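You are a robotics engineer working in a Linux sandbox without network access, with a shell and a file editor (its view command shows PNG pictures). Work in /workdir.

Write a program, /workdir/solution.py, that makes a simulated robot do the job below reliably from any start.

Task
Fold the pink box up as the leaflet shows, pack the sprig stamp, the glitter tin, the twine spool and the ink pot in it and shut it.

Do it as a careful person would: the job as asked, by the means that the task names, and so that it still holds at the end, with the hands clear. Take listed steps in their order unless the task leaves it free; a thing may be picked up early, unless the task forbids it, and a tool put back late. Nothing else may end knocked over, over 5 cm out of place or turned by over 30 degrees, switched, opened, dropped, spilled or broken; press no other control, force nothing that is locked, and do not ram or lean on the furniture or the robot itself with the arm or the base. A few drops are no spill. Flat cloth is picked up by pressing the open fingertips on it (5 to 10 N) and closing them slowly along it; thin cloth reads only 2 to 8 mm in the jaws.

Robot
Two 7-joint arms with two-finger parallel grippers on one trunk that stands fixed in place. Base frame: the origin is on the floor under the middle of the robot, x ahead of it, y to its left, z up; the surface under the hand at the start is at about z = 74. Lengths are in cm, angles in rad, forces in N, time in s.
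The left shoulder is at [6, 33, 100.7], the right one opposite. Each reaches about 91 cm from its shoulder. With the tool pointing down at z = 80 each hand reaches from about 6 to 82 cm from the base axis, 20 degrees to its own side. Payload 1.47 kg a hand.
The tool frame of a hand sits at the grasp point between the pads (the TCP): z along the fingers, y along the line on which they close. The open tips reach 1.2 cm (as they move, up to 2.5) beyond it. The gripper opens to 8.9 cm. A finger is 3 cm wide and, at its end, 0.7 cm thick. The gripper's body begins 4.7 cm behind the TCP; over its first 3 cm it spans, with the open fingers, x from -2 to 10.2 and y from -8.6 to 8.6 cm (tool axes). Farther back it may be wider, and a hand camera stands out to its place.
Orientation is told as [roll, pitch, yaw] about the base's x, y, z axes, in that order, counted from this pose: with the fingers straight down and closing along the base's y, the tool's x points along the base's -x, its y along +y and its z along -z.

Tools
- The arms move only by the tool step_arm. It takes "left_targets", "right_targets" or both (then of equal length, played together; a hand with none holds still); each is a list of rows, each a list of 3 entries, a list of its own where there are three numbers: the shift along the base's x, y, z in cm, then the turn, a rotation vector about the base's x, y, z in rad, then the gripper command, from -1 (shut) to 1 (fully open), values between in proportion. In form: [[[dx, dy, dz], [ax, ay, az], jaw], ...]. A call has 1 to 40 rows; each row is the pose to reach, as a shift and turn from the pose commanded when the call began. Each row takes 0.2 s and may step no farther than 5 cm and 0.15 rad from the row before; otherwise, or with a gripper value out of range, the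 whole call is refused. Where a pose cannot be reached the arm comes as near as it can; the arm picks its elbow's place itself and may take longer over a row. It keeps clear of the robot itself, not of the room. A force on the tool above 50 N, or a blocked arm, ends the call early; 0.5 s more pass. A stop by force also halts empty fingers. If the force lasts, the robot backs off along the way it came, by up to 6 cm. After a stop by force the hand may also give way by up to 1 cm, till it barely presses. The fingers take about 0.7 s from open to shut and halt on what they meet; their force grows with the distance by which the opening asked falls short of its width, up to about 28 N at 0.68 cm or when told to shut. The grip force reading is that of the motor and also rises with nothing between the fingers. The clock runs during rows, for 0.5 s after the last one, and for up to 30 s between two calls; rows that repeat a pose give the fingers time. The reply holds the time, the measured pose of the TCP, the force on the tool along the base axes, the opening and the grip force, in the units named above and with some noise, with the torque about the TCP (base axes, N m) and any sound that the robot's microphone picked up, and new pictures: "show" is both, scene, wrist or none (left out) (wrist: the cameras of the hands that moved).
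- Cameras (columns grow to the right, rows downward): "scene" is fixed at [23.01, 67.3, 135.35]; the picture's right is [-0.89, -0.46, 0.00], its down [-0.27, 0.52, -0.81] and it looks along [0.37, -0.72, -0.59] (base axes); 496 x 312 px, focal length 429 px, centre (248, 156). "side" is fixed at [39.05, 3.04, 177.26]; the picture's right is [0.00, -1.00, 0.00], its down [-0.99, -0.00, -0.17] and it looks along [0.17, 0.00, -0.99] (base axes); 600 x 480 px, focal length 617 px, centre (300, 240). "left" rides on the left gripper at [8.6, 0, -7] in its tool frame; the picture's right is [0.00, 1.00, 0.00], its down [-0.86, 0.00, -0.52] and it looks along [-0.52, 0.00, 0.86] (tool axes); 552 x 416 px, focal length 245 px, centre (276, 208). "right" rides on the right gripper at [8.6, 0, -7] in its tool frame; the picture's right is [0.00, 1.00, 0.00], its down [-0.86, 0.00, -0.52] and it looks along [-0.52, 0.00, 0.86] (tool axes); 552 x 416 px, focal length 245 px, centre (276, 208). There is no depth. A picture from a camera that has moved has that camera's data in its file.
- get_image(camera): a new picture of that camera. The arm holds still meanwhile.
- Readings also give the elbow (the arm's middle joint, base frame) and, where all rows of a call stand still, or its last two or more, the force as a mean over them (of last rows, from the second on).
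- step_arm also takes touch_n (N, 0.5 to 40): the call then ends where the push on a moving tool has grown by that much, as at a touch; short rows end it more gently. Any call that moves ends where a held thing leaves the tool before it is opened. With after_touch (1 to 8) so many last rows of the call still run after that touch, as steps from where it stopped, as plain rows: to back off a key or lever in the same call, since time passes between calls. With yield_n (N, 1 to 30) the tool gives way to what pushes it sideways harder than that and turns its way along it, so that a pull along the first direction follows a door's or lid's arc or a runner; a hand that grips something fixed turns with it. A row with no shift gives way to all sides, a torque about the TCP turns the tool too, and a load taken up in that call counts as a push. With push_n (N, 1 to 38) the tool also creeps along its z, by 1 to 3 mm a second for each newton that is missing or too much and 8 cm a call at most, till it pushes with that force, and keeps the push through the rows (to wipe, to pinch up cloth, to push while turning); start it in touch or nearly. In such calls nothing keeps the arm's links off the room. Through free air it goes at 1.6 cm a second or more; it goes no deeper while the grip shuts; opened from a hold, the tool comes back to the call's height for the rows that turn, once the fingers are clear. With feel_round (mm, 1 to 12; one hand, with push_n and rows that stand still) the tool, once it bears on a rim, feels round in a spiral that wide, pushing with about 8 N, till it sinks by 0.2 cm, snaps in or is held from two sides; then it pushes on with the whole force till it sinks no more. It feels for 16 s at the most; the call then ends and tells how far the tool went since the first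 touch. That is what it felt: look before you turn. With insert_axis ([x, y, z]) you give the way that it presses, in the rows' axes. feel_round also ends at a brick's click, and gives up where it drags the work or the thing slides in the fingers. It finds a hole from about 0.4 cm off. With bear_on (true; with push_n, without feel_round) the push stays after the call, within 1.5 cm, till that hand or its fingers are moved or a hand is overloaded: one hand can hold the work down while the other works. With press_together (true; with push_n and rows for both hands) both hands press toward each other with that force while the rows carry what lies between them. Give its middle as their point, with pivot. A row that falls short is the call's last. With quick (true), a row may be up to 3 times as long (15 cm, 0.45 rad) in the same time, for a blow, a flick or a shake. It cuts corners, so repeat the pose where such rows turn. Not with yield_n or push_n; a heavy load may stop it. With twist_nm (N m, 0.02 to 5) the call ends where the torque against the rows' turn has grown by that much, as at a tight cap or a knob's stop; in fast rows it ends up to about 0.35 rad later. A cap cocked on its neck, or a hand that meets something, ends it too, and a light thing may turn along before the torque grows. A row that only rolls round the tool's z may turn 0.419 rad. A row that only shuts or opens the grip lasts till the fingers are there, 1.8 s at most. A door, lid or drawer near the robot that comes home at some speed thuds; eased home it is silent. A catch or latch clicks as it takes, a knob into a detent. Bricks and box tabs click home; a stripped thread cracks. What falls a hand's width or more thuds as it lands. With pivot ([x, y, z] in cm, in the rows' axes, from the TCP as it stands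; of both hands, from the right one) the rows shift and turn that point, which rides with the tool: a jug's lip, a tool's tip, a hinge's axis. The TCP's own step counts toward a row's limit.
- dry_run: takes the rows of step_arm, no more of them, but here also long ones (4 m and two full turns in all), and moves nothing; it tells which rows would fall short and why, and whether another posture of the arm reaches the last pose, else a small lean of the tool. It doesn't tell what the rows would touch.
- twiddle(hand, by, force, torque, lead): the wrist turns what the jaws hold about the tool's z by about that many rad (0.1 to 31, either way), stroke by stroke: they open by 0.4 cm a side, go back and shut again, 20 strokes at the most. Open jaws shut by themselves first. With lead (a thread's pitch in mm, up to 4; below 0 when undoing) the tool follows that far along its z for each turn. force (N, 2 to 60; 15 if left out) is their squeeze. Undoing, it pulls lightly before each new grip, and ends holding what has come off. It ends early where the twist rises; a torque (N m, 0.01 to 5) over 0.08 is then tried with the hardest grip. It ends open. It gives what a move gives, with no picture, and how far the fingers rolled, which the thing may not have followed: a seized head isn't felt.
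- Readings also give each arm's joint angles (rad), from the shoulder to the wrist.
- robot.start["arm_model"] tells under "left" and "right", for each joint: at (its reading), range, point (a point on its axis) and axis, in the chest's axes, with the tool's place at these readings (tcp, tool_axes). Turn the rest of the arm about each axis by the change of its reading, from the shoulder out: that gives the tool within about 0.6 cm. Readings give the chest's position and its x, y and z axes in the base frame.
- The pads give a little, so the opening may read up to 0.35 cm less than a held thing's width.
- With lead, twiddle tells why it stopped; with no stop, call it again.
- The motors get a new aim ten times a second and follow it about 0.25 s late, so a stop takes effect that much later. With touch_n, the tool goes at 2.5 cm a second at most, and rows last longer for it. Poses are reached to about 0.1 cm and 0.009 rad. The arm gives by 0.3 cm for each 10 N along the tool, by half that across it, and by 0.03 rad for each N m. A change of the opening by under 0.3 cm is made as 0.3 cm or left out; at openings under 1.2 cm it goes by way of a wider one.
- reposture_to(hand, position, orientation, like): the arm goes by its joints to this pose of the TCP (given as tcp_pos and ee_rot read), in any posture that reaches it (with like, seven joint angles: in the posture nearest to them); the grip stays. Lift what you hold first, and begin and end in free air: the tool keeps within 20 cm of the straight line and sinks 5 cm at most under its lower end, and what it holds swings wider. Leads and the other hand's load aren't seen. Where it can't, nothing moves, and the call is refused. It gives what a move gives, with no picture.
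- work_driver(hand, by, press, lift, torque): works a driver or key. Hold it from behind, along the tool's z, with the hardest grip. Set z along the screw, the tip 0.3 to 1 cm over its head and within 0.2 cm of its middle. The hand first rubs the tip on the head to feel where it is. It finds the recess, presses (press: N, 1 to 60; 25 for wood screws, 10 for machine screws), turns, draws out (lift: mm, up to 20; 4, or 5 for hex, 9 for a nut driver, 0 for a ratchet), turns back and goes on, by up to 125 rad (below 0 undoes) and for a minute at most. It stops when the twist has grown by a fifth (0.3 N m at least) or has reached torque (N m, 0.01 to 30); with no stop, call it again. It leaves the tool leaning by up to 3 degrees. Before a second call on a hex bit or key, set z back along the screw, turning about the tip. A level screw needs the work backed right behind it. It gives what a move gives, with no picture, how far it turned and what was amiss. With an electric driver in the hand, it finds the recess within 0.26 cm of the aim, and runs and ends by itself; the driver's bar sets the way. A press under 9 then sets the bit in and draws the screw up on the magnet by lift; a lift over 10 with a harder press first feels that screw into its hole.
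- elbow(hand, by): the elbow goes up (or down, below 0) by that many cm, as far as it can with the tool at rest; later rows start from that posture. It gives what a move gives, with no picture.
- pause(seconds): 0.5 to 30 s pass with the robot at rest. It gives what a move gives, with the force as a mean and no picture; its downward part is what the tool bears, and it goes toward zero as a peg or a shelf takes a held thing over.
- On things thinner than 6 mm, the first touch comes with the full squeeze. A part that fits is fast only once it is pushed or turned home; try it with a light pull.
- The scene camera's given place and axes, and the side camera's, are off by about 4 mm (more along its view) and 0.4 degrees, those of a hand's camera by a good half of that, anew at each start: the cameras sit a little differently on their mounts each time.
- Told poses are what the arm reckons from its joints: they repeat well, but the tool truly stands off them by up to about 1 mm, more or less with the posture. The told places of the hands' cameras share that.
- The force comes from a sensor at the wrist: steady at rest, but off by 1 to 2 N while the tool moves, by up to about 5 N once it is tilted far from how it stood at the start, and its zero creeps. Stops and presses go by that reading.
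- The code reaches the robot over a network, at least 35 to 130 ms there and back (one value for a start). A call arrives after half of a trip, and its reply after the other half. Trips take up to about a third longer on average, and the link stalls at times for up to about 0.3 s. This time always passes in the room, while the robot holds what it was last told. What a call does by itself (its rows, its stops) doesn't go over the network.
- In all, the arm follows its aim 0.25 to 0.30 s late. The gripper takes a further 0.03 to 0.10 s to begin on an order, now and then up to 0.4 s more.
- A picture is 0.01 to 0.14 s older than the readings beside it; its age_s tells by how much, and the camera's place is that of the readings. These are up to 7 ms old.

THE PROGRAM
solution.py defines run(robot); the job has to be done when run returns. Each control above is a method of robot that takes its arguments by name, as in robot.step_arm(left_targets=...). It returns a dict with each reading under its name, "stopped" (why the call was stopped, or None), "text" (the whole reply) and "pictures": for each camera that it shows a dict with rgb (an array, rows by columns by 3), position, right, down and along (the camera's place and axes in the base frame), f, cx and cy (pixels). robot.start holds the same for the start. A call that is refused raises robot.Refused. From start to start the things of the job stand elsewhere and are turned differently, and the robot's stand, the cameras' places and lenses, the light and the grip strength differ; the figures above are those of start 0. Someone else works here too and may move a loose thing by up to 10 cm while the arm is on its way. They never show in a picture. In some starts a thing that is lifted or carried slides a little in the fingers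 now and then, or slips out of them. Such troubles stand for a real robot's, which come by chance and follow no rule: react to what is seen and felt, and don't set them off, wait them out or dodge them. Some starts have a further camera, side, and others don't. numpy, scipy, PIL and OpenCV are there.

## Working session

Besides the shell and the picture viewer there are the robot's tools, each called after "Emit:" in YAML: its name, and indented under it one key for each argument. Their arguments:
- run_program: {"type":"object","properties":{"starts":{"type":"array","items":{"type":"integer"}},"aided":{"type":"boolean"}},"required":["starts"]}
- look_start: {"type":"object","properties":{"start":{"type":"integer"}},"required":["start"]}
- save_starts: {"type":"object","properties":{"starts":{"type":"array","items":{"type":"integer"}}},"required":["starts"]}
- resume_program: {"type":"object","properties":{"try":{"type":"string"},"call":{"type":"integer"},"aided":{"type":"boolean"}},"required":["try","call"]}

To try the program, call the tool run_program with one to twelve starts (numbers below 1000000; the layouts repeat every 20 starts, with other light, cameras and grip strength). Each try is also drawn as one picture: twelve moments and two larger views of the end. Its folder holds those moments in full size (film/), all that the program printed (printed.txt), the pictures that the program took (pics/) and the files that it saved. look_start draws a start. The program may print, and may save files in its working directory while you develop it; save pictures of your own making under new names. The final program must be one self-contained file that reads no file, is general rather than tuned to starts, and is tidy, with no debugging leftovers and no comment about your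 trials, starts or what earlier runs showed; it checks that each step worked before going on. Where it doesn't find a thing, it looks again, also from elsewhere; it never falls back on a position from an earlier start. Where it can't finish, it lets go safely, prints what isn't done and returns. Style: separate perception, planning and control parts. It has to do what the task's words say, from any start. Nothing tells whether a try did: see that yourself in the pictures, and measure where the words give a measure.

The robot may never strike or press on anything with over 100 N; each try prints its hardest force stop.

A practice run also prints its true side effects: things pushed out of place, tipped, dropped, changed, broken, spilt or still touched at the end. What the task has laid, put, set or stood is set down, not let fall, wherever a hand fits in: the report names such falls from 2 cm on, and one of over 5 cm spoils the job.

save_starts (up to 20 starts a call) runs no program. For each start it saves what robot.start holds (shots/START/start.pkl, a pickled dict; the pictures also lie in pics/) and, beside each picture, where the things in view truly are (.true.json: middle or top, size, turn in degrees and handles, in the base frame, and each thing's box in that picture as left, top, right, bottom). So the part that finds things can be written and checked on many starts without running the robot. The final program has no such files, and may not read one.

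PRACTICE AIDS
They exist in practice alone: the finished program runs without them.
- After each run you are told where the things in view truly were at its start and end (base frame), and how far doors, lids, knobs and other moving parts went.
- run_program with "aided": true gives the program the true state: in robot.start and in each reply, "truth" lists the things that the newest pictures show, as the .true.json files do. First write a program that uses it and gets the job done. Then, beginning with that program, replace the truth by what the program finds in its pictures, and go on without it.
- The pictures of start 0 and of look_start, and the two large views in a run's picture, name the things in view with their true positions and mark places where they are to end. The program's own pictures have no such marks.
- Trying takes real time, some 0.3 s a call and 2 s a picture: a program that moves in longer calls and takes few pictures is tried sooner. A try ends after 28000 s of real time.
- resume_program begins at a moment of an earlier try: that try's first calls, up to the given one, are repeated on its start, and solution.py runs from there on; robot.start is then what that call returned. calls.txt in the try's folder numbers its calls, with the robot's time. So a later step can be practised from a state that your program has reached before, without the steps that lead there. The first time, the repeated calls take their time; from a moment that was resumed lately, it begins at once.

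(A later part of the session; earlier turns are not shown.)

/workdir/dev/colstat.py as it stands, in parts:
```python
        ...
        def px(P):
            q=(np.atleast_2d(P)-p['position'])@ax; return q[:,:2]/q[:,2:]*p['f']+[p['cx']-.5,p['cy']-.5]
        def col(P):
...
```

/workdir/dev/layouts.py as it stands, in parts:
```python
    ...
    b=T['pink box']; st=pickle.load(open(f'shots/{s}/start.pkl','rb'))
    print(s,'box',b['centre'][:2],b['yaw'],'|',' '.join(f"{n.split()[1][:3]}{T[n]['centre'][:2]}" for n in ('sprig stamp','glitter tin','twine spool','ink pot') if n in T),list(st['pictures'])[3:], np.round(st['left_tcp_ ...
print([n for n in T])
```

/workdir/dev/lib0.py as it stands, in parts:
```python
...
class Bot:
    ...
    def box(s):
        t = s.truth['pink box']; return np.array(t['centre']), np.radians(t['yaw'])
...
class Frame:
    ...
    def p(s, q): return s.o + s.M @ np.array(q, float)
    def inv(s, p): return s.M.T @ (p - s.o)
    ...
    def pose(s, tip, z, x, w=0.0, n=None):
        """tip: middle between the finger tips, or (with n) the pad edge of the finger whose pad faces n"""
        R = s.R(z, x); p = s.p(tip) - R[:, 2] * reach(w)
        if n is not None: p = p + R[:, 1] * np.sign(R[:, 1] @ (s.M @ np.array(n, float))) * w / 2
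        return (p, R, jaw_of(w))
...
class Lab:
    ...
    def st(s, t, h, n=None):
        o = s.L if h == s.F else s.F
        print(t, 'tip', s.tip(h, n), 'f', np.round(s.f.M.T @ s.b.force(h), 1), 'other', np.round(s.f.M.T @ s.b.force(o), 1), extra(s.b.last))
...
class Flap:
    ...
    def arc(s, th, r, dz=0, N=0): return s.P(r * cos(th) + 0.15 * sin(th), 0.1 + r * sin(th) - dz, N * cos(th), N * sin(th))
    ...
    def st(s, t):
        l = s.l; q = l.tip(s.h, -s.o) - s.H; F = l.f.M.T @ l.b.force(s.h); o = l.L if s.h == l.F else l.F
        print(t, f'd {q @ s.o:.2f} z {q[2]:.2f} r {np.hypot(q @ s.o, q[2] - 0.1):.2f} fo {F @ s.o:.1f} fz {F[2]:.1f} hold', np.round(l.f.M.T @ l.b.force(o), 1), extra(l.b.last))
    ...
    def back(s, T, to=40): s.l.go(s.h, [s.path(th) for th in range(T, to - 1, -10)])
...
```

View /workdir/v/m.png

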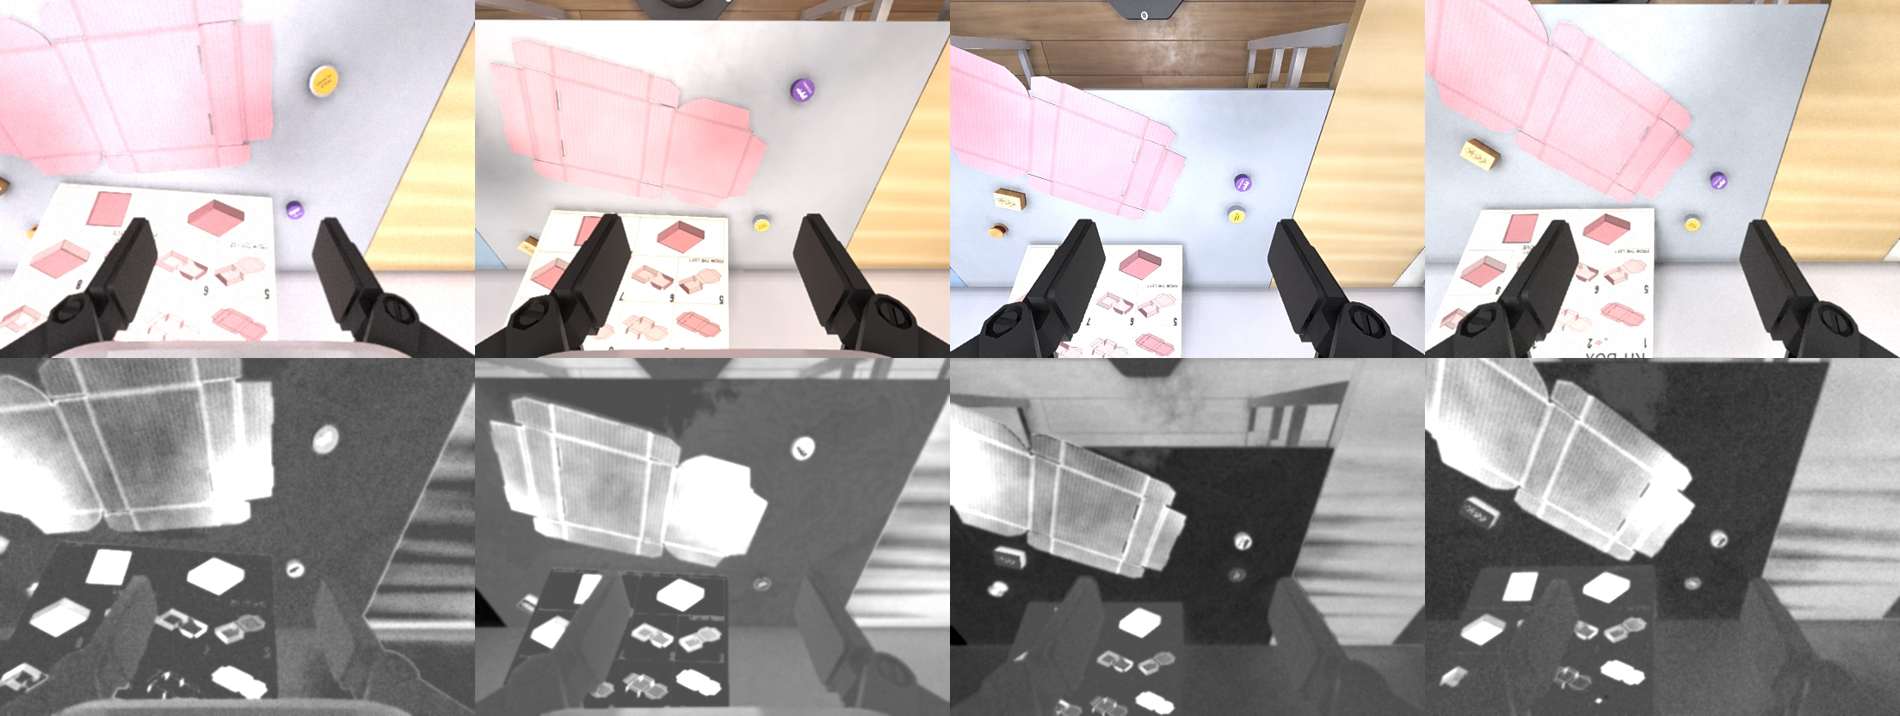

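```bash
cd /workdir; cat > src/a_geometry.py <<'E'
"""Folds the pink mailer box, packs the four craft items in it and shuts it.

Parts: geometry, perception, planning, control and the job itself.
Lengths are in cm, forces in N and angles in degrees. The box frame has its origin on the table
under the middle of the base, u across the blank (away from the robot), v toward the lid and z up.
"""
from collections import namedtuple

import cv2
import numpy as np
from scipy.spatial.transform import Rotation

# ======================================================================================
# Geometry
# ======================================================================================

TABLE_Z = 74.0
CARD = 0.3
HALF = CARD / 2
OPEN = 8.89
HANDS = ('left', 'right')
SIDES = {'near': -1, 'far': 1}
TOOL_DOWN = np.diag([-1.0, 1.0, -1.0])

Pose = namedtuple('Pose', 'position rotation opening')
Panel = namedtuple('Panel', 'parent hinge outward outline')
Shape = namedtuple('Shape', 'width length height round')

ITEMS = {
    'sprig stamp': Shape(4.0, 5.5, 2.2, False),
    'glitter tin': Shape(4.3, 4.3, 2.0, True),
    'twine spool': Shape(3.4, 3.4, 2.0, True),
    'ink pot': Shape(3.6, 3.6, 2.1, True),
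}


def vec(*values):
    return np.array(values, float)


def sin(angle):
    return np.sin(np.radians(angle))


def cos(angle):
    return np.cos(np.radians(angle))


def unit(v):
    return np.asarray(v, float) / np.linalg.norm(v)


def wrap(angle, period=360.0):
    return (angle + period / 2) % period - period / 2


def spin(rotvec):
    return Rotation.from_rotvec(rotvec).as_matrix()


def about_z(angle):
    return np.array([[cos(angle), -sin(angle), 0], [sin(angle), cos(angle), 0], [0, 0, 1]])


def turn_between(start, end):
    return Rotation.from_matrix(end @ start.T).as_rotvec()


def tip_reach(opening):
    """How far the finger tips stand beyond the TCP: the finger links swing on an arc."""
    return np.sqrt(5.5 ** 2 - (opening / 2 - 0.9) ** 2) - 3.004


def block(xs, ys, zs, pitch=2.0):
    """A grid of points that fills a cuboid."""
    axes = [np.linspace(lo, hi, int(abs(hi - lo) / pitch) + 2) for lo, hi in (xs, ys, zs)]
    return np.stack(np.meshgrid(*axes), -1).reshape(-1, 3)


def finger_parts(opening):
    """Convex point clouds of the fingers and their knuckles, in the tool frame."""
    tip, pad = tip_reach(opening), opening / 2
    parts = []
    for s in (-1, 1):
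        parts.append(np.vstack([block((-1.6, 1.6), (s * pad, s * (pad + 0.7)), (tip - 0.9, tip)),
                                block((-1.6, 1.6), (s * pad, s * (pad + 1.4)), (tip - 4.6, tip - 0.9))]))
        parts.append(np.vstack([block((-1.9, 1.9), (s * pad, s * (pad + 2.0)), (tip - 6.0, tip - 4.6)),
                                block((-1.9, 1.9), (s * pad, s * (pad + 4.2)), (tip - 9.5, tip - 6.0))]))
    return parts


HAND_BODY = [block((-3.8, 3.8), (-6.0, 6.0), (-17.0, -7.0)),
             block((2.0, 10.2), (-3.0, 3.0), (-11.0, -4.7)),
             block((-5.5, 5.0), (-5.0, 5.0), (-32.0, -11.0), 3.0)]


def hand_parts(pose):
    """Convex point clouds of a hand at a pose, in the base frame; the fingers come first."""
    return [part @ pose.rotation.T + pose.position for part in finger_parts(pose.opening) + HAND_BODY]


def _blank():
    def mirrored(half):
        return half + [(-u, v) for u, v in reversed(half)]

    panels = {
        'base': Panel(None, (0, 8.17), (0, -1), mirrored([(8.65, 8.17), (8.65, -8.15)])),
        'front wall': Panel('base', (0, -8.15), (0, -1), mirrored([(8.7, -8.15), (8.7, -12.65)])),
        'wall top': Panel('front wall', (0, -12.65), (0, -1), mirrored([(8.3, -12.65), (8.3, -13.33)])),
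        'inner wall': Panel('wall top', (0, -13.33), (0, -1), mirrored(
            [(8.3, -13.33), (7.9, -17.5), (6.3, -17.5), (6.3, -17.8), (3.0, -17.8), (3.0, -17.5)])),
        'back wall': Panel(None, (0, 8.17), (0, 1), mirrored([(8.6, 8.17), (8.6, 12.67)])),
        'lid': Panel('back wall', (0, 12.67), (0, 1), mirrored([(8.2, 12.67), (8.2, 27.97)])),
        'flap': Panel('lid', (0, 27.97), (0, 1), mirrored([(7.6, 27.97), (6.5, 31.6)])),
    }
    for name, s in SIDES.items():
        def sided(points):
            return [(s * u, v) for u, v in points]

        side = name + ' side'
        panels[side] = Panel('base', (s * 8.65, 0), (s, 0), sided(
            [(8.65, -7.82), (13.1, -7.82), (13.1, 7.82), (8.65, 7.82)]))
        panels[name + ' front ear'] = Panel(side, (0, -7.82), (0, -1), sided(
            [(8.95, -7.82), (12.95, -7.82), (12.95, -11.7), (12.0, -13.5), (8.95, -13.5)]))
        panels[name + ' back ear'] = Panel(side, (0, 7.82), (0, 1), sided(
            [(8.95, 7.82), (12.95, 7.82), (12.95, 11.2), (12.0, 13.0), (8.95, 13.0)]))
        panels[name + ' wing'] = Panel('lid', (s * 8.2, 0), (s, 0), sided(
            [(8.2, 13.3), (9.5, 13.6), (10.5, 14.8), (11.2, 15.8), (11.85, 17.2), (11.85, 25.8), (8.2, 27.2)]))
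    return {name: Panel(p.parent, vec(*p.hinge, HALF), vec(*p.outward, 0),
                        np.array([(u, v, HALF) for u, v in p.outline])) for name, p in panels.items()}


PANELS = _blank()
UP = vec(0, 0, 1)


class Box:
    """Where the box lies (x, y, and yaw of its v axis) and the angle of the crease of each panel.

    The base counts as a panel that can tip up about its back crease.
    """

    def __init__(self, values, handed=None):
        self.values = {**dict.fromkeys(PANELS, 0.0), **values}
        yaw = self.values['yaw']
        self.handed = handed or (1 if sin(yaw) > 0 else -1)
        self.origin = vec(self.values['x'], self.values['y'], TABLE_Z)
        self.axes = np.stack([self.handed * vec(sin(yaw), -cos(yaw), 0), vec(cos(yaw), sin(yaw), 0), UP], 1)

    def __getitem__(self, name):
        return self.values[name]

    def having(self, values):
        return Box({**self.values, **values}, self.handed)

    def to_world(self, points):
        return np.asarray(points, float) @ self.axes.T + self.origin

    def to_box(self, points):
        return (np.asarray(points, float) - self.origin) @ self.axes

    def placements(self):
        """For each panel, the matrix and shift that carry flat-blank points into the base frame."""
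        placed = {None: (self.axes, self.origin)}
        for name, panel in PANELS.items():
            matrix, shift = placed[panel.parent]
            angle = self.values[name]
            if angle:
                o = panel.outward
                fold = (np.eye(3) + (cos(angle) - 1) * (np.outer(o, o) + np.outer(UP, UP))
                        + sin(angle) * (np.outer(UP, o) - np.outer(o, UP)))
                matrix, shift = matrix @ fold, shift + matrix @ (panel.hinge - fold @ panel.hinge)
            placed[name] = matrix, shift
        return placed

    def outlines(self, eye=None):
        """The outline of each panel in the base frame; with an eye, that of the face turned to it."""
        placed, result = self.placements(), {}
        for name, panel in PANELS.items():
            matrix, shift = placed[name]
            result[name] = panel.outline @ matrix.T + shift
            if eye is not None:
                result[name] += matrix[:, 2] * HALF * np.sign((eye - result[name][0]) @ matrix[:, 2])
        return result


class Leaflet:
    """The standing leaflet: the middle of its bottom edge and its yaw. It leans back."""
    WIDTH, SLOPE, LEAN = 42.4, 30.4, 30.0

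    def __init__(self, x, y, yaw):
        self.origin, self.axes = vec(x, y, TABLE_Z), about_z(yaw)

    def on_board(self, points):
        """Base-frame places of (across, up the slope) points."""
        across, up = np.asarray(points, float).T
        return np.stack([up * sin(self.LEAN), across, up * cos(self.LEAN)], 1) @ self.axes.T + self.origin

    def board(self, margin=0.0):
        a, h = self.WIDTH / 2 + margin, self.SLOPE + margin
        return self.on_board([(-a, -margin), (a, -margin), (a, h), (-a, h)])

    def distance(self, points):
        """How far each point stays outside the leaflet and the room behind it."""
        depth, across, z = ((np.atleast_2d(points) - self.origin) @ self.axes).T
        return np.max([z * sin(self.LEAN) - depth * cos(self.LEAN), np.abs(across) - self.WIDTH / 2,
                       z - self.SLOPE * cos(self.LEAN)], 0)
E
cat > src/b_perception.py <<'E'


# ======================================================================================
# Perception
# ======================================================================================

Sighting = namedtuple('Sighting', 'position yaw score')
Fit = namedtuple('Fit', 'box agreement spread')


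class Camera:
    """What has been learnt about one camera: its error on the mount and the table's colour in it."""
    MOUNT_SPREAD = (0.25, 0.25, 0.3, 0.25, 0.25, 0.25)

    def __init__(self):
        self.mount = np.zeros(6)
        self.white = None


class View:
    """One picture with its geometry, its colour maps and a mask of what the hands hide."""

    def __init__(self, picture, camera, own=None, others=()):
        self.camera = camera
        self.told_eye = np.array(picture['position'], float)
        self.told_axes = np.array([picture['right'], picture['down'], picture['along']], float).T
        self.focal = float(picture['f'])
        self.centre = vec(picture['cx'], picture['cy']) - 0.5
        rgb = cv2.GaussianBlur(np.asarray(picture['rgb'], np.float32), (0, 0), 0.7)
        self.size = rgb.shape[:2]
        self._mask_hands(rgb, own, others)
        if camera.white is None:
            camera.white = self._table_colour(rgb)
        self._map_colours(rgb)

    def placement(self, mount=None):
        mount = self.camera.mount if mount is None else mount
        return self.told_eye + self.told_axes @ mount[:3], self.told_axes @ spin(np.radians(mount[3:]))

    def pixels(self, points, mount=None):
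        eye, axes = self.placement(mount)
        return self._flatten((points - eye) @ axes)

    def _flatten(self, local):
        return local[..., :2] / np.maximum(local[..., 2:], 1e-3) * self.focal + self.centre

    def ground(self, pixel, height):
        """The point at a height above the table that is seen at a pixel."""
        eye, axes = self.placement()
        ray = axes @ np.append((pixel - self.centre) / self.focal, 1)
        return eye + ray * (TABLE_Z + height - eye[2]) / min(ray[2], -1e-3)

    def sample(self, image, pixels):
        flat = np.clip(pixels, -9, 9999).reshape(-1, 2).astype(np.float32)
        grid = np.resize(flat, (-(-len(flat) // 1000) * 1000, 2)).reshape(-1, 1000, 2)
        values = cv2.remap(np.asarray(image, np.float32), grid, None, cv2.INTER_LINEAR)
        return values.ravel()[:len(flat)].reshape(pixels.shape[:-1])

    def paint(self, polygons, shrink=1):
        """A mask of flat polygons, cut off where they pass behind the camera."""
        eye, axes = self.placement()
        mask = np.zeros((self.size[0] // shrink, self.size[1] // shrink), np.uint8)
        for polygon in polygons:
            local = (polygon - eye) @ axes
            if local[:, 2].min() < 1:
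                kept = []
                for a, b in zip(local, np.roll(local, -1, 0)):
                    if a[2] >= 1:
                        kept.append(a)
                    if (a[2] >= 1) != (b[2] >= 1):
                        kept.append(a + (b - a) * (1 - a[2]) / (b[2] - a[2]))
                local = np.array(kept)
            if len(local) > 2:
                corners = (self._flatten(local) + 0.5) / shrink - 0.5
                cv2.fillPoly(mask, [np.round(corners * 8).astype(np.int32)], 1, shift=3)
        return mask

    def paint_hulls(self, clouds):
        eye, axes = self.placement()
        mask = np.zeros(self.size, np.uint8)
        for cloud in clouds:
            local = (cloud - eye) @ axes
            local = local[local[:, 2] > 1]
            if len(local) > 2:
                hull = cv2.convexHull(np.round(self._flatten(local) * 8).astype(np.int32))
                cv2.fillConvexPoly(mask, hull, 1, shift=3)
        return mask

    def _mask_hands(self, rgb, own, others):
        clouds = [part for pose in others for part in hand_parts(pose)]
        hidden = self.paint_hulls(clouds + (hand_parts(own)[:4] if own else []))
        if own:
            hidden[int(0.88 * self.size[0]):] = 1
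        self.clear = cv2.dilate(hidden, np.ones((11, 11), np.uint8)) == 0
        self.clear[[0, -1], :] = self.clear[:, [0, -1]] = False

    def _table_colour(self, rgb):
        """The least red part of the surface before the robot is the bare table."""
        pixels = self.pixels(block((44, 62), (-45, 45), (TABLE_Z, TABLE_Z), 1.0))
        pixels = pixels[self.sample(self.clear, pixels) > 0.99]
        smooth = cv2.GaussianBlur(rgb, (0, 0), 2.0)
        colours = np.stack([self.sample(smooth[..., k], pixels) for k in range(3)], 1)
        order = np.argsort(colours[:, 0] / (colours[:, 1] + 1))
        return np.median(colours[order[len(order) // 20:len(order) // 3]], 0)

    def _map_colours(self, rgb):
        """The card is the table's grey with a third more red, as far as the picture has room for it."""
        white = self.camera.white
        red, green, blue = (rgb * (white[1] / white) + 4).transpose(2, 0, 1).astype(np.float32)
        self.redder, self.bluer = np.log(red / green), np.log(blue / green)
        self.light = green / np.float32(white[1])
        headroom = np.log((255 * white[1] / white[0] + 4) / green).astype(np.float32)
        hue_fits = np.clip((self.bluer + 0.17) / 0.1, 0, 1) * np.clip((0.33 - self.bluer) / 0.1, 0, 1)
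        self.chroma = (red - green) * hue_fits
        self.pink = np.clip(self.redder / np.clip(headroom, 0.03, 0.24), 0, 1) * hue_fits
        self.warm = self.bluer < -0.12
        self.purple = (self.bluer > 0.28) & (self.redder > 0.03)
        self.grey = (np.abs(self.redder) < 0.07) & (np.abs(self.bluer) < 0.09) & (self.light > 0.5)
        self.trust = self.clear * np.clip(headroom / 0.05, 0, 1) * (self.light > 0.25)

    def evidence(self, leaflet=None):
        """At half size: +1 where the card is seen, -1 where it is seen not to be, else 0."""
        trust = self.trust * ~(self.warm | self.purple)
        if leaflet:
            trust = trust * (1 - self.paint([leaflet.board(1.5)]))
        votes = (np.clip(self.pink * 3 - 1.4, -1, 1) * trust).astype(np.float32)
        return cv2.resize(votes, (self.size[1] // 2, self.size[0] // 2), interpolation=cv2.INTER_AREA)


def climb(score, start, steps, rounds=4):
    """Pattern search over the named values; the steps halve with each round."""
    best, top = dict(start), score(start)
    for shrink in 2.0 ** np.arange(rounds):
        for _ in range(25):
            before = top
            for name, step in steps.items():
                for change in (step / shrink, -step / shrink):
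                    trial = {**best, name: best[name] + change}
                    value = score(trial)
                    if value > top:
                        best, top = trial, value
                        break
            if top == before:
                break
    return best, top


class BoxFinder:
    """Fits the jointed model of the box to views: first by area, then by the edges of its silhouette."""

    def __init__(self, views, leaflet=None):
        self.views = views
        self.votes = [view.evidence(leaflet) for view in views]
        self.eyes = [view.placement()[0] for view in views]
        self.card_seen = sum(float(np.maximum(votes, 0).sum()) for votes in self.votes) + 1

    def agreement(self, box):
        """1 when the model covers all the pink and nothing else."""
        return sum(float(votes[view.paint(box.outlines(eye).values(), 2) > 0].sum())
                   for view, votes, eye in zip(self.views, self.votes, self.eyes)) / self.card_seen

    def anywhere(self, model):
        """Searches the whole table for a box with the model's creases."""
        spots = [view.ground(np.median(np.argwhere(votes > 0.5), 0)[::-1] * 2, CARD)
                 for view, votes in zip(self.views, self.votes) if (votes > 0.5).sum() > 100]
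        if not spots:
            return model
        middle = np.mean(spots, 0)
        offset = model.to_box(np.vstack(list(model.outlines().values())))[:, 1].mean()
        results = [climb(lambda values: self.agreement(model.having(values)),
                         {'x': middle[0] - offset * cos(yaw), 'y': middle[1] - offset * sin(yaw), 'yaw': yaw},
                         {'x': 4.0, 'y': 4.0, 'yaw': 12.0}) for yaw in range(15, 360, 30)]
        return Box({**model.values, **max(results, key=lambda result: result[1])[0]})

    def by_area(self, box, spreads, ranges):
        """Tries each crease through its range, then adjusts everything that has a spread."""
        def score(values):
            strain = sum(min(((values[name] - box[name]) / spread) ** 2, 9) for name, spread in spreads.items())
            return self.agreement(box.having(values)) - 2e-4 * strain

        best = {name: box[name] for name in spreads}
        for _ in range(2 if ranges else 1):
            for name, (low, high) in ranges.items():
                best = max([best] + [{**best, name: a} for a in np.arange(low, high + 1, 8.0)], key=score)
            best = climb(score, best, {name: min(spread, 8.0) for name, spread in spreads.items()}, 3)[0]
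        return box.having(best)

    def by_edges(self, box, expected, spreads, cameras=()):
        """Gauss-Newton fit of the named values, and of the mounts of the cameras that are given."""
        names = list(spreads)
        prior = np.concatenate([[expected[name] for name in names], np.zeros(6 * len(cameras))])
        sigma = np.concatenate([list(spreads.values()), Camera.MOUNT_SPREAD * len(cameras)])
        state = np.concatenate([[box[name] for name in names]] + [camera.mount for camera in cameras])

        def unpack(values):
            return box.having(dict(zip(names, values))), dict(zip(cameras, values[len(names):].reshape(-1, 6)))

        for window in (9, 6, 4, 3, 3):
            marks = [self._edge_marks(view, unpack(state)[0], window) for view in self.views]

            def misses(values):
                trial, mounts = unpack(values)
                placed, parts = trial.placements(), [np.zeros(0)]
                for view, view_marks in zip(self.views, marks):
                    for name, flat, normal, seen in view_marks:
                        pixels = view.pixels(flat @ placed[name][0].T + placed[name][1], mounts.get(view.camera))
                        parts.append((pixels - seen) @ normal)
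                return np.concatenate(parts)

            miss = misses(state)
            slopes = np.stack([(misses(state + 0.02 * e) - miss) / 0.02 for e in np.eye(len(state))], 1)
            weight = 0.25 / (1 + (miss / (window / 4)) ** 2)
            pull = 1 / (sigma ** 2 + ((state - prior) / 2) ** 2)
            stiffness = slopes.T @ (slopes * weight[:, None]) + np.diag(pull)
            state = state - np.linalg.solve(stiffness, slopes.T @ (weight * miss) + pull * (state - prior))
            for camera, mount in unpack(state)[1].items():
                camera.mount = mount
        fitted = unpack(state)[0]
        return Fit(fitted, self.agreement(fitted), dict(zip(names, np.sqrt(np.diag(np.linalg.inv(stiffness))))))

    @staticmethod
    def _edge_marks(view, box, window):
        """For each panel edge on the silhouette: points along it, its normal and where the pink ends."""
        eye, axes = view.placement()
        faces, placed = box.outlines(eye), box.placements()
        covered = view.paint(faces.values())
        offsets = np.arange(-window - 3, window + 3.01, 0.5)
        kernel = np.concatenate([np.arange(1, 6), np.arange(5, 0, -1) * -1]) / 15
        marks = []
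        for name, face in faces.items():
            matrix, shift = placed[name]
            for a, b in zip(face, np.roll(face, -1, 0)):
                count = int(np.linalg.norm(b - a) / 0.6)
                points = a + (b - a) * ((np.arange(count) + 0.5) / max(count, 1))[:, None]
                points = points[(points - eye) @ axes[:, 2] > 3]
                if len(points) < 2:
                    continue
                pixels = view.pixels(points)
                along = pixels[-1] - pixels[0]
                normal = vec(along[1], -along[0]) / (np.linalg.norm(along) + 1e-9)
                inward = np.cross(matrix[:, 2], b - a)
                inward = inward * np.sign(inward @ (face.mean(0) - a))
                if (view.pixels(points[0] + 0.1 * unit(inward)) - pixels[0]) @ normal > 0:
                    normal = -normal
                probes = pixels[:, None] + offsets[:, None] * normal
                inside = view.sample(covered, probes)
                usable = ((view.sample(view.clear, probes).min(1) > 0.5)
                          & (inside[:, (offsets > 2) & (offsets < 6)].max(1) < 0.5)
                          & (inside[:, (offsets < -1) & (offsets > -4)].min(1) > 0.5))
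                if not usable.any():
                    continue
                chroma, pink = view.sample(view.chroma, probes[usable]), view.sample(view.pink, probes[usable])
                drop = np.lib.stride_tricks.sliding_window_view(chroma, len(kernel), 1) @ kernel
                rows, peak = np.arange(len(drop)), np.clip(drop.argmax(1), 1, drop.shape[1] - 2)
                left, top, right = (drop[rows, peak + k] for k in (-1, 0, 1))
                found = ((top > 3) & (top >= left) & (top >= right)
                         & (pink[rows, peak] > 0.55) & (pink[rows, peak + len(kernel) - 1] < 0.45))
                where = offsets[peak] + 2.25 + 0.25 * (right - left) / (2 * top - left - right + 1e-6)
                if found.any():
                    marks.append((name, (points[usable][found] - shift) @ matrix, normal,
                                  (pixels[usable] + where[:, None] * normal)[found]))
        return marks


class TableMap:
    """A plan of the table at 1 cm a cell: its near edge and where it is bare."""
    X, Y = np.arange(14.0, 102.0), np.arange(-56.0, 57.0)

    def __init__(self, views):
        cells = np.stack(np.meshgrid(self.X, self.Y, [TABLE_Z], indexing='ij'), -1)[:, :, 0]
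        seen = surface = 0
        for view in views:
            pixels = view.pixels(cells)
            clear = view.sample(view.clear, pixels) > 0.99
            seen = seen + clear
            surface = surface + clear * view.sample(view.grey | (view.pink > 0.6), pixels)
        self.surface = surface > 0.5 * np.maximum(seen, 1)
        middle = np.abs(self.Y) < 42
        share = (surface[:, middle].sum(1) + 0.1) / (seen[:, middle].sum(1) + 1)
        rise = [share[k:k + 4].mean() - share[k - 4:k].mean() for k in range(4, 40)]
        k = 4 + int(np.argmax(rise))
        self.found = max(rise) > 0.4
        self.edge = self.X[k] + 1.5 - np.clip(share[k - 2:k + 2] / share[k + 2], 0, 1).sum()
        strip = self.surface[k + 2:k + 22].mean(0) > 0.5
        self.ends = [self.Y[np.flatnonzero(strip | middle)[i]] for i in (0, -1)]


LEAFLET_PRINT = [[(15.7, 5.3), (11.4, 8.6), (4.7, 6.2), (4.9, 4.1), (9.5, 1.2), (15.7, 3.8)],
                 [(-6.8, 1.1), (-6.8, 7.9), (-13.3, 7.9), (-13.3, 1.1)],
                 [(-11.5, 13.7), (-15.2, 16.2), (-19.0, 13.7), (-15.2, 11.2)]]


def find_leaflet(views, edge):
    """Finds the leaflet by its largest pink drawings, each of which has white paper round it."""
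    inner, outer = [], []
    for drawing in map(np.array, LEAFLET_PRINT):
        middle = drawing.mean(0)
        rim = np.vstack([drawing + (np.roll(drawing, -1, 0) - drawing) * t for t in (0, 0.33, 0.67)]) - middle
        grown = rim / np.linalg.norm(rim, axis=1, keepdims=True)
        inner += [middle + rim - grown * gap for gap in (0.6, 1.6)]
        outer += [middle + rim + grown * gap for gap in (0.6, 1.0)]
    spots = np.vstack(inner + outer)
    signs = np.repeat([1.0, -1.0], len(spots) // 2) / len(spots)
    votes = [((2 * view.pink - 1) * view.trust).astype(np.float32) for view in views]

    def scores(places):
        points = np.array([Leaflet(**place).on_board(spots) for place in places])
        return sum(view.sample(image, view.pixels(points)) for view, image in zip(views, votes)) @ signs

    places = [{'x': edge + depth, 'y': y, 'yaw': yaw} for depth in np.arange(24.0, 50.0, 1.5)
              for y in np.arange(-18.0, 18.1, 1.5) for yaw in (-8.0, 0.0, 8.0)]
    results = [climb(lambda place: scores([place])[0], places[k], {'x': 1.0, 'y': 1.0, 'yaw': 4.0}, 3)
               for k in np.argsort(-scores(places))[:5]]
    place, score = max(results, key=lambda result: result[1])
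    return Leaflet(**place) if score > 0.3 else None


def item_cloud(name, position, yaw):
    """The corners of an item's coloured part; on the silver tin that is only the label."""
    shape = ITEMS[name]
    if shape.round:
        angles = np.arange(0, 360, 20)
        ring = np.stack([cos(angles), sin(angles), 0 * angles], 1) * shape.width / 2
    else:
        ring = np.array([(a * shape.length / 2, b * shape.width / 2, 0) for a in (-1, 1) for b in (-1, 1)])
    top = ring @ about_z(yaw).T + position + UP * shape.height
    if name == 'glitter tin':
        return top - 0.2 * ring @ about_z(yaw).T
    return np.vstack([top, top - UP * shape.height])


def find_items(view, leaflet, floor=0.0):
    """The best sighting of each item in a view; its yaw is that of its long side."""
    allowed = view.clear & (view.paint([leaflet.board(0.5)]) == 0)
    background = view.grey | (view.pink > 0.5)
    found = {}
    for colour, names in ((view.purple, ['ink pot']), (view.warm, ['sprig stamp', 'glitter tin', 'twine spool'])):
        mask = cv2.morphologyEx((colour & allowed).astype(np.uint8), cv2.MORPH_OPEN, np.ones((2, 2), np.uint8))
        mask = cv2.morphologyEx(mask, cv2.MORPH_CLOSE, np.ones((5, 5), np.uint8))
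        for contour in cv2.findContours(mask, cv2.RETR_LIST, cv2.CHAIN_APPROX_NONE)[0]:
            hull = cv2.convexHull(contour)
            area = cv2.contourArea(hull)
            if area < 30 or cv2.contourArea(contour) < 0.6 * area:
                continue
            moments = cv2.moments(hull)
            spot = view.ground(vec(moments['m10'], moments['m01']) / area, floor + 1.2)
            eye, axes = view.placement()
            scale = view.focal / ((spot - eye) @ axes[:, 2])
            if not 3 < area / scale ** 2 < 90:
                continue
            blob = cv2.fillConvexPoly(np.zeros(view.size, np.uint8), hull, 1)
            rim = cv2.dilate(blob, np.ones((13, 13), np.uint8)) > cv2.dilate(blob, np.ones((9, 9), np.uint8))
            surround = background[rim & allowed].sum() / rim.sum()
            if surround < 0.4:
                continue
            inside = (blob > 0) & colour
            hue = float(np.median(view.redder[inside]) / np.median(-view.bluer[inside]))
            matches = {name: _match_item(view, name, hull, spot, floor, hue) for name in names}
            name = max(matches, key=lambda key: matches[key].score)
            whole = (rim & allowed).sum() / rim.sum()
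            sighting = matches[name]._replace(score=matches[name].score * (0.5 + 0.5 * whole))
            if sighting.score > max(0.4, found[name].score if name in found else 0):
                found[name] = sighting
    return found


ITEM_HUES = {'sprig stamp': (0.25, 0.75), 'glitter tin': (-0.2, 0.28), 'twine spool': (0.5, 2.0)}


def _match_item(view, name, hull, spot, floor, hue):
    outline = hull.reshape(-1, 2).astype(np.float32)
    area = cv2.contourArea(outline)

    def overlap(place):
        cloud = item_cloud(name, vec(place['x'], place['y'], TABLE_Z + floor), place['yaw'])
        model = cv2.convexHull(view.pixels(cloud).astype(np.float32))
        common = cv2.intersectConvexConvex(outline, model)[0]
        return common / (area + cv2.contourArea(model) - common)

    steps = {'x': 0.6, 'y': 0.6} if ITEMS[name].round else {'x': 0.6, 'y': 0.6, 'yaw': 10.0}
    starts = [{'x': spot[0], 'y': spot[1], 'yaw': yaw} for yaw in ((0.0,) if ITEMS[name].round else range(0, 180, 15))]
    place, score = climb(overlap, max(starts, key=overlap), steps)
    low, high = ITEM_HUES.get(name, (hue, hue))
    score -= min(0.4, 2 * max(low - hue, hue - high, 0))
    return Sighting(vec(place['x'], place['y'], TABLE_Z + floor), place['yaw'], score)
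E
cat > dev/load.py <<'E'
import glob,json,pickle,sys,time
for f in sorted(glob.glob('/workdir/src/[ab]_*.py')): exec(compile(open(f).read(),f,'exec'))
np.set_printoptions(precision=2,suppress=True,linewidth=200)
from PIL import Image
def pose_of(rd,h): return Pose(np.array(rd[h+'_tcp_pos']),Rotation.from_euler('xyz',rd[h+'_ee_rot']).as_matrix()@TOOL_DOWN,max(0,rd[h+'_opening']))
def view_of(pic,rd,name,cam): return View(pic,cam,pose_of(rd,name) if name in HANDS else None,[pose_of(rd,h) for h in HANDS if h!=name])
def truth_of(s):
    T={}
    for f in glob.glob(f'/workdir/shots/{s}/pics/*.true.json'):
        for t in json.load(open(f))['things']: T[t['name']]=t
    return T
def overlay(view,pic,box=None,leaflet=None,items={},k=2):
    im=cv2.resize(np.asarray(pic['rgb'],np.uint8),None,fx=k,fy=k,interpolation=cv2.INTER_CUBIC)
    m=cv2.resize(view.clear.astype(np.uint8),None,fx=k,fy=k,interpolation=0); cv2.drawContours(im,cv2.findContours(m,cv2.RETR_LIST,2)[0],-1,(255,255,0),1)
    eye,ax=view.placement()
    def poly(P,c):
        for a,b in zip(P,np.roll(P,-1,0)):
            q=a+(b-a)*np.linspace(0,1,12)[:,None]; q=q[(q-eye)@ax[:,2]>1]
            if len(q)>1: cv2.polylines(im,[np.round(((view.pixels(q)+.5)*k-.5)*8).astype(np.int32)],False,c,1,cv2.LINE_AA,3)
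    if box:
        for P in box.outlines(eye).values(): poly(P,(0,90,255))
    if leaflet: poly(leaflet.board(),(0,160,0))
    for n,s in items.items():
        P=item_cloud(n,s.position,s.yaw); poly(P[cv2.convexHull(view.pixels(P).astype(np.float32),returnPoints=False).ravel()],(0,160,0))
    return im
def sheet(ims,cols,w,out='/workdir/v/m.png'):
    ims=[cv2.resize(i,(w,int(w*416/552)),interpolation=cv2.INTER_AREA) for i in ims]
    ims+=[ims[0]*0]*(-len(ims)%cols)
    Image.fromarray(np.vstack([np.hstack(ims[i:i+cols]) for i in range(0,len(ims),cols)])).save(out)
E
cat > dev/t2.py <<'E'
exec(open('/workdir/dev/load.py').read())
ims=[]
for s in [int(a) for a in sys.argv[1:]] or range(20):
    t0=time.time(); st=pickle.load(open(f'shots/{s}/start.pkl','rb')); T=truth_of(s)
    V=[view_of(st['pictures'][h],st,h,Camera()) for h in HANDS]
    tm=TableMap(V); lf=find_leaflet(V,tm.edge); t1=time.time()
    bf=BoxFinder(V,lf); b=bf.anywhere(Box({'x':0,'y':0,'yaw':90})); t2=time.time()
    fit=bf.by_edges(b,b,{'x':1,'y':1,'yaw':3}); b=fit.box; t3=time.time()
    tb=T['pink box']
    print(s,f'edge {tm.edge:.1f} {tm.found} {tm.ends[0]:.0f} {tm.ends[1]:.0f}','leaf',lf and (lf.origin[:2],round(np.degrees(np.arcsin(lf.axes[1,0])))),f'box {b["x"]-tb["centre"][0]:.2f} {b["y"]-tb["centre"][1]:.2f} {wrap(b["yaw"]-90-tb["yaw"]):.1f} ag {fit.agreement:.3f}',f't {t1-t0:.1f} {t2-t1:.1f} {t3-t2:.1f}',end=' | ')
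    for v,h in zip(V,HANDS):
        it=find_items(v,lf) if lf else {}
        print(' '.join(f'{n.split()[1][:3]} {np.linalg.norm(x.position[:2]-T[n]["centre"][:2]):.1f}/{x.score:.2f}'+(f'/{wrap(x.yaw-90-T[n]["yaw"],180):.0f}' if n=='sprig stamp' else '') for n,x in it.items()),end=' | ')
        ims.append(overlay(v,st['pictures'][h],b,lf,it))
    print()
sheet(ims[:12],4,480)
E
python3 dev/t2.py
```

```text
0 edge 39.2 True -53 43 leaf (array([80.72, -4.25]), -6) box -0.11 0.14 -0.5 ag 0.969 t 0.1 0.5 0.2 | pot 1.1/0.78 spo 1.1/0.94 tin 0.7/0.76 sta 0.8/0.84/8 | pot 0.6/0.66 spo 0.6/0.91 tin 0.5/0.73 sta 0.6/0.89/1 | 
1 edge 35.4 True -48 48 leaf (array([74.36, -1.25]), -2) box 0.31 0.29 -0.2 ag 0.988 t 0.1 0.5 0.2 | pot 0.9/0.76 tin 0.4/0.78 spo 0.4/0.96 | spo 0.6/0.95 sta 0.5/0.85/-2 | 
2 edge 26.3 True -41 48 leaf (array([62.05,  6.25]), 8) box -0.06 -0.09 0.1 ag 0.978 t 0.1 0.5 0.2 | pot 0.4/0.79 tin 0.4/0.80 spo 1.0/0.92 | sta 0.6/0.91/-4 | 
3 edge 35.1 True -48 48 leaf (array([75.08,  0.  ]), -2) box -0.04 -0.37 0.2 ag 0.983 t 0.1 0.5 0.2 | sta 0.9/0.71/84 tin 0.2/0.75 spo 60.1/0.69 | pot 0.8/0.66 spo 0.1/0.96 | 
4 edge 30.4 True -48 48 leaf (array([66.65, -1.  ]), 0) box -0.19 0.12 -0.4 ag 0.991 t 0.1 0.5 0.2 | pot 0.4/0.82 tin 0.1/0.84 | spo 0.5/0.86 tin 0.5/0.78 sta 0.4/0.94/0 | 
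5 edge 30.4 True -41 48 leaf (array([70.66, -2.5 ]), 0) box -0.24 -0.23 -0.1 ag 0.989 t 0.1 0.5 0.2 | pot 0.5/0.75 tin 0.2/0.72 spo 0.9/0.92 sta 34.4/0.65/6 | sta 0.2/0.81/-0 | 
6 edge 31.3 True -45 48 leaf (array([60.31,  2.25]), 0) box 0.05 0.07 -0.1 ag 0.995 t 0.1 0.5 0.2 | pot 0.6/0.75 | spo 0.5/0.82 sta 0.5/0.94/2 | 
7 edge 22.3 True -48 48 leaf (array([60.29,  4.  ]), 1) box -0.08 0.16 -0.3 ag 0.991 t 0.1 0.5 0.2 | pot 0.2/0.82 tin 0.5/0.78 sta 0.2/0.75/6 | pot 0.5/0.80 sta 0.4/0.66/6 tin 0.4/0.70 spo 0.3/0.96 | 
8 edge 29.7 True -49 48 leaf (array([69.92, -0.5 ]), -1) box -0.10 -0.37 0.0 ag 0.990 t 0.1 0.6 0.2 | pot 0.7/0.78 tin 0.3/0.75 | pot 0.2/0.73 tin 0.4/0.73 sta 0.5/0.74/4 spo 0.3/0.95 | 
9 edge 29.3 True -48 48 leaf (array([63.8, -3.5]), 8) box 0.18 -0.03 -0.2 ag 0.991 t 0.1 0.4 0.2 | pot 0.4/0.77 tin 0.6/0.76 spo 26.2/0.46 | sta 0.7/0.91/-2 spo 0.5/0.97 | 
10 edge 40.0 True -44 54 leaf (array([78.25,  3.5 ]), -1) box 0.23 -0.45 0.2 ag 0.981 t 0.1 0.5 0.2 | pot 2.4/0.77 spo 1.1/0.96 tin 0.7/0.72 | spo 1.0/0.50 | 
11 edge 35.4 True -48 48 leaf (array([74.93,  0.  ]), 0) box -0.09 0.06 -0.2 ag 0.989 t 0.1 0.5 0.2 | pot 0.8/0.66 spo 0.3/0.95 tin 0.3/0.78 sta 22.6/0.50/14 | pot 0.5/0.74 spo 0.2/0.96 sta 0.2/0.94/0 | 
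12 edge 28.3 True -48 48 leaf (array([58.54,  2.75]), -5) box 0.03 0.04 0.2 ag 0.981 t 0.1 0.6 0.2 | pot 0.5/0.70 tin 0.2/0.83 | pot 1.2/0.72 spo 0.5/0.95 sta 0.4/0.94/-0 | 
13 edge 38.9 True -43 53 leaf (array([80.41,  5.5 ]), -2) box -0.52 0.13 -0.2 ag 0.979 t 0.1 0.5 0.2 | pot 0.2/0.78 tin 0.3/0.68 spo 0.3/0.41 sta 41.2/0.44/86 | tin 1.1/0.73 spo 0.4/0.93 | 
14 edge 25.3 True -48 49 leaf (array([65.05, -0.25]), 0) box 0.17 -0.00 -0.2 ag 0.995 t 0.1 0.5 0.2 | pot 1.2/0.68 sta 0.4/0.91/1 tin 0.4/0.79 | pot 0.5/0.69 sta 0.4/0.77/-2 spo 0.4/0.96 | 
15 edge 24.4 True -48 49 leaf (array([63.4 , -5.25]), -3) box -0.69 0.20 -0.1 ag 0.966 t 0.1 0.5 0.2 | pot 0.6/0.84 sta 1.1/0.53/-86 tin 0.3/0.77 spo 79.4/0.50 | sta 1.1/0.90/0 spo 0.6/0.95 | 
16 edge 34.8 True -49 49 leaf (array([74.82, 10.  ]), 5) box 0.13 -0.19 -0.2 ag 0.977 t 0.1 0.6 0.2 | pot 0.6/0.82 spo 0.7/0.87 tin 0.5/0.77 sta 29.4/0.60/-44 | spo 0.9/0.91 tin 0.9/0.66 sta 0.5/0.92/-0 | 
17 edge 24.8 True -48 49 leaf (array([65.84,  7.  ]), 2) box -0.05 0.36 -0.3 ag 0.978 t 0.1 0.4 0.2 | pot 0.7/0.80 tin 0.4/0.61 spo 0.5/0.94 | pot 0.5/0.70 tin 0.4/0.59 sta 0.3/0.93/-2 spo 0.2/0.95 | 
18 edge 35.4 True -48 48 leaf (array([72.93,  0.  ]), 1) box 0.09 -0.20 0.6 ag 0.988 t 0.1 0.5 0.2 | tin 0.3/0.71 sta 0.6/0.92/-3 spo 79.1/0.84 | pot 0.9/0.74 spo 0.4/0.97 sta 0.4/0.94/-1 | 
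19 edge 24.9 True -48 48 leaf (array([64.19,  0.25]), -1) box -0.03 -0.10 -0.0 ag 0.944 t 0.1 0.5 0.2 | pot 0.6/0.76 tin 0.4/0.75 sta 0.5/0.90/-3 | pot 0.2/0.78 tin 0.4/0.77 sta 0.4/0.91/-3 spo 0.5/0.97 | 
```

```bash
cd /workdir; python3 dev/t2.py 3 5 18 >/dev/null; python3 - <<'E'
exec(open('/workdir/dev/load.py').read())
ims=[]
for s in (3,5,18,16,6,10):
    st=pickle.load(open(f'shots/{s}/start.pkl','rb'))
    V=[view_of(st['pictures'][h],st,h,Camera()) for h in HANDS]
    tm=TableMap(V); lf=find_leaflet(V,tm.edge)
    bf=BoxFinder(V,lf); b=bf.anywhere(Box({'x':0,'y':0,'yaw':90})); b=bf.by_edges(b,b,{'x':1,'y':1,'yaw':3}).box
    ims.append(overlay(V[0],st['pictures']['left'],b,lf,find_items(V[0],lf)))
sheet(ims,3,640)
E
```

```text
(no output)
```

View /workdir/v/m.png

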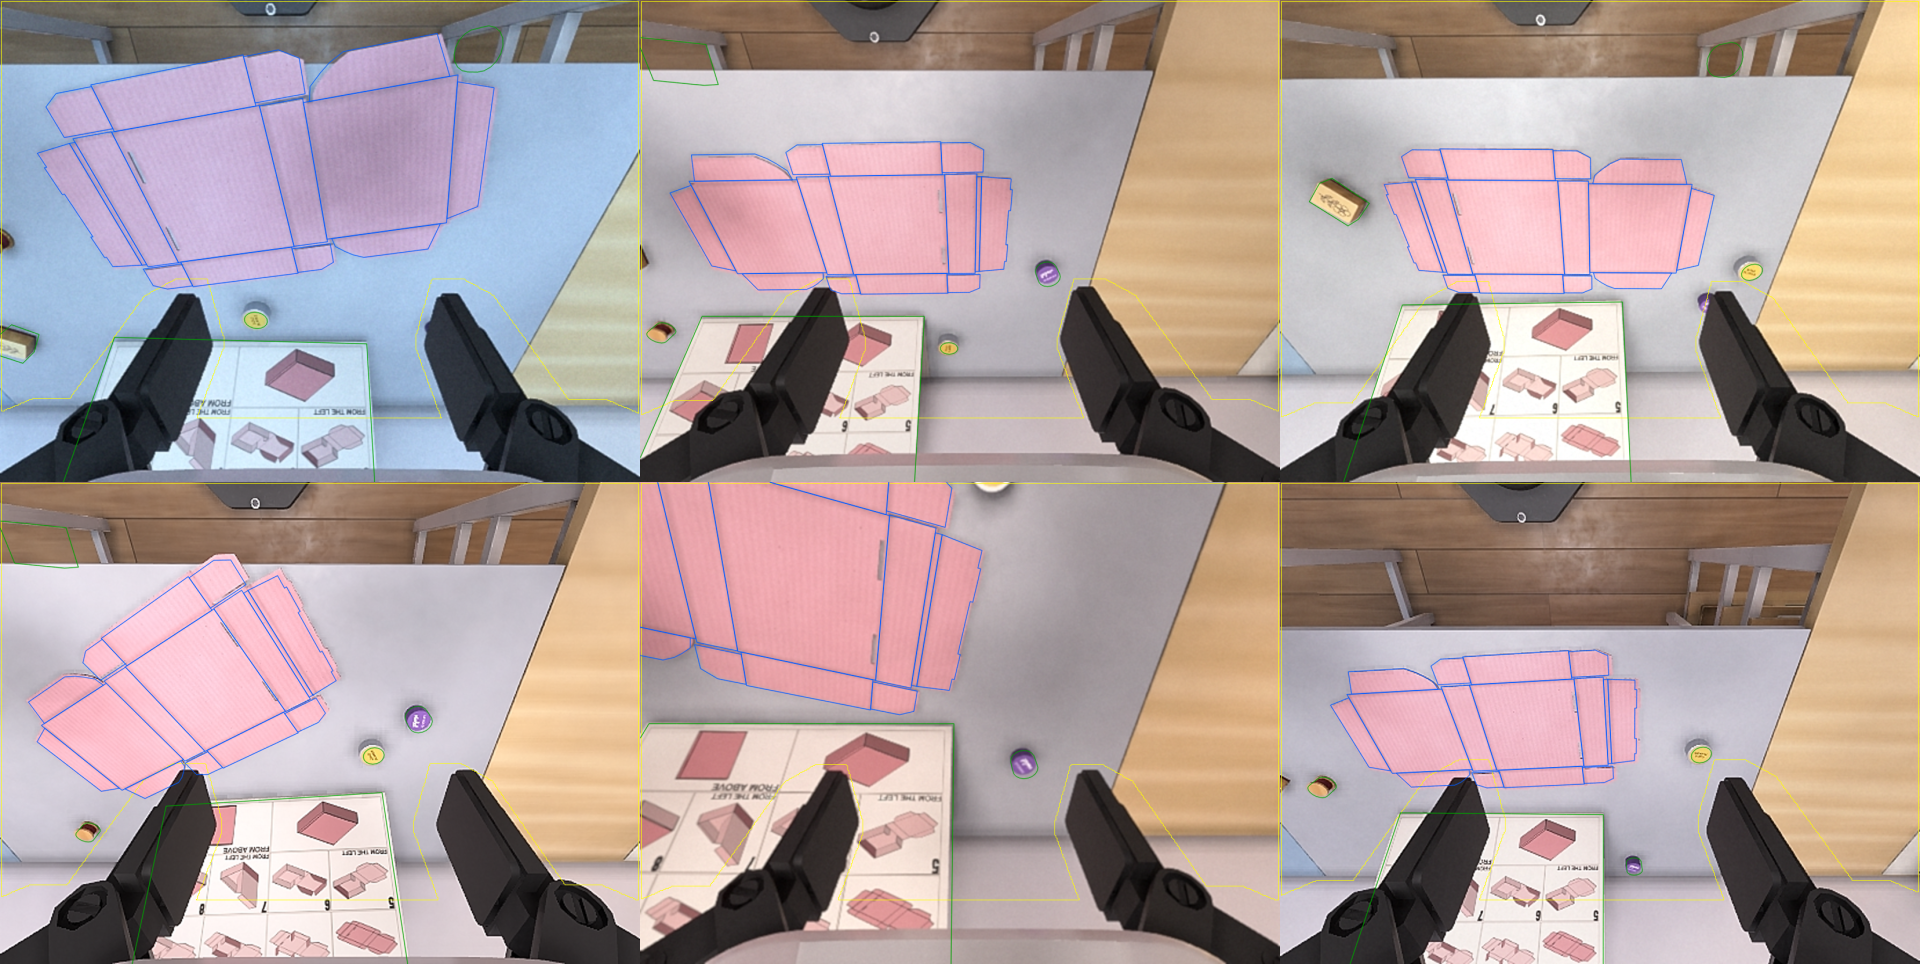

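```bash
cd /workdir; python3 - <<'E'
exec(open('/workdir/dev/load.py').read())
rows={n:[] for n in ITEMS}
for s in range(20):
    st=pickle.load(open(f'shots/{s}/start.pkl','rb')); T=truth_of(s)
    for h in HANDS:
        v=view_of(st['pictures'][h],st,h,Camera()); im=np.asarray(st['pictures'][h]['rgb'],np.uint8)
        for n in ITEMS:
            c=np.array(T[n]['centre']); p=v.pixels(c); d=(c-v.told_eye)@v.told_axes[:,2]; r=int(245/d*4.2)
            x,y=int(p[0]),int(p[1])
            if x-r<0 or y-r<0 or x+r>=552 or y+r>=416 or not v.clear[y-r//2:y+r//2,x-r//2:x+r//2].all(): continue
            a=cv2.resize(im[y-r:y+r,x-r:x+r],(150,150),interpolation=cv2.INTER_CUBIC)
            m=cv2.resize((v.warm|v.purple).astype(np.uint8)[y-r:y+r,x-r:x+r],(150,150),interpolation=0)
            cv2.drawContours(a,cv2.findContours(m,cv2.RETR_EXTERNAL,2)[0],-1,(0,255,0),1)
            ins=v.warm[y-r:y+r,x-r:x+r]
            hue=np.median(v.redder[y-r:y+r,x-r:x+r][ins])/np.median(-v.bluer[y-r:y+r,x-r:x+r][ins]) if ins.sum()>20 else 0
            rows[n].append((d,a,hue))
for n in ITEMS: print(n,np.sort([x[2] for x in rows[n]]))
Image.fromarray(np.vstack([np.hstack([x[1] for x in sorted(rows[n],key=lambda x:x[0])[:20:2]]) for n in ITEMS])).save('v/m.png')
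E
```

```text
sprig stamp [0.18 0.2  0.25 0.26 0.27 0.28 0.32 0.34 0.36 0.37 0.42 0.42 0.43 0.44 0.45 0.46 0.47 0.47 0.48 0.48 0.53]
glitter tin [0.   0.06 0.09 0.15 0.16 0.17 0.2  0.2  0.23 0.26 0.27 0.27 0.27 0.27 0.27 0.28 0.28 0.28 0.28 0.3  0.3  0.3  0.3  0.31 0.32 0.33 0.38]
twine spool [0.36 0.55 0.57 0.58 0.59 0.59 0.6  0.61 0.61 0.61 0.63 0.64 0.64 0.64 0.65 0.67 0.68 0.71 0.71 0.74 0.74 0.74 0.76 0.8 ]
ink pot [0 0 0 0 0 0 0 0 0 0 0 0 0 0 0 0 0 0 0 0 0 0 0 0 0]
```

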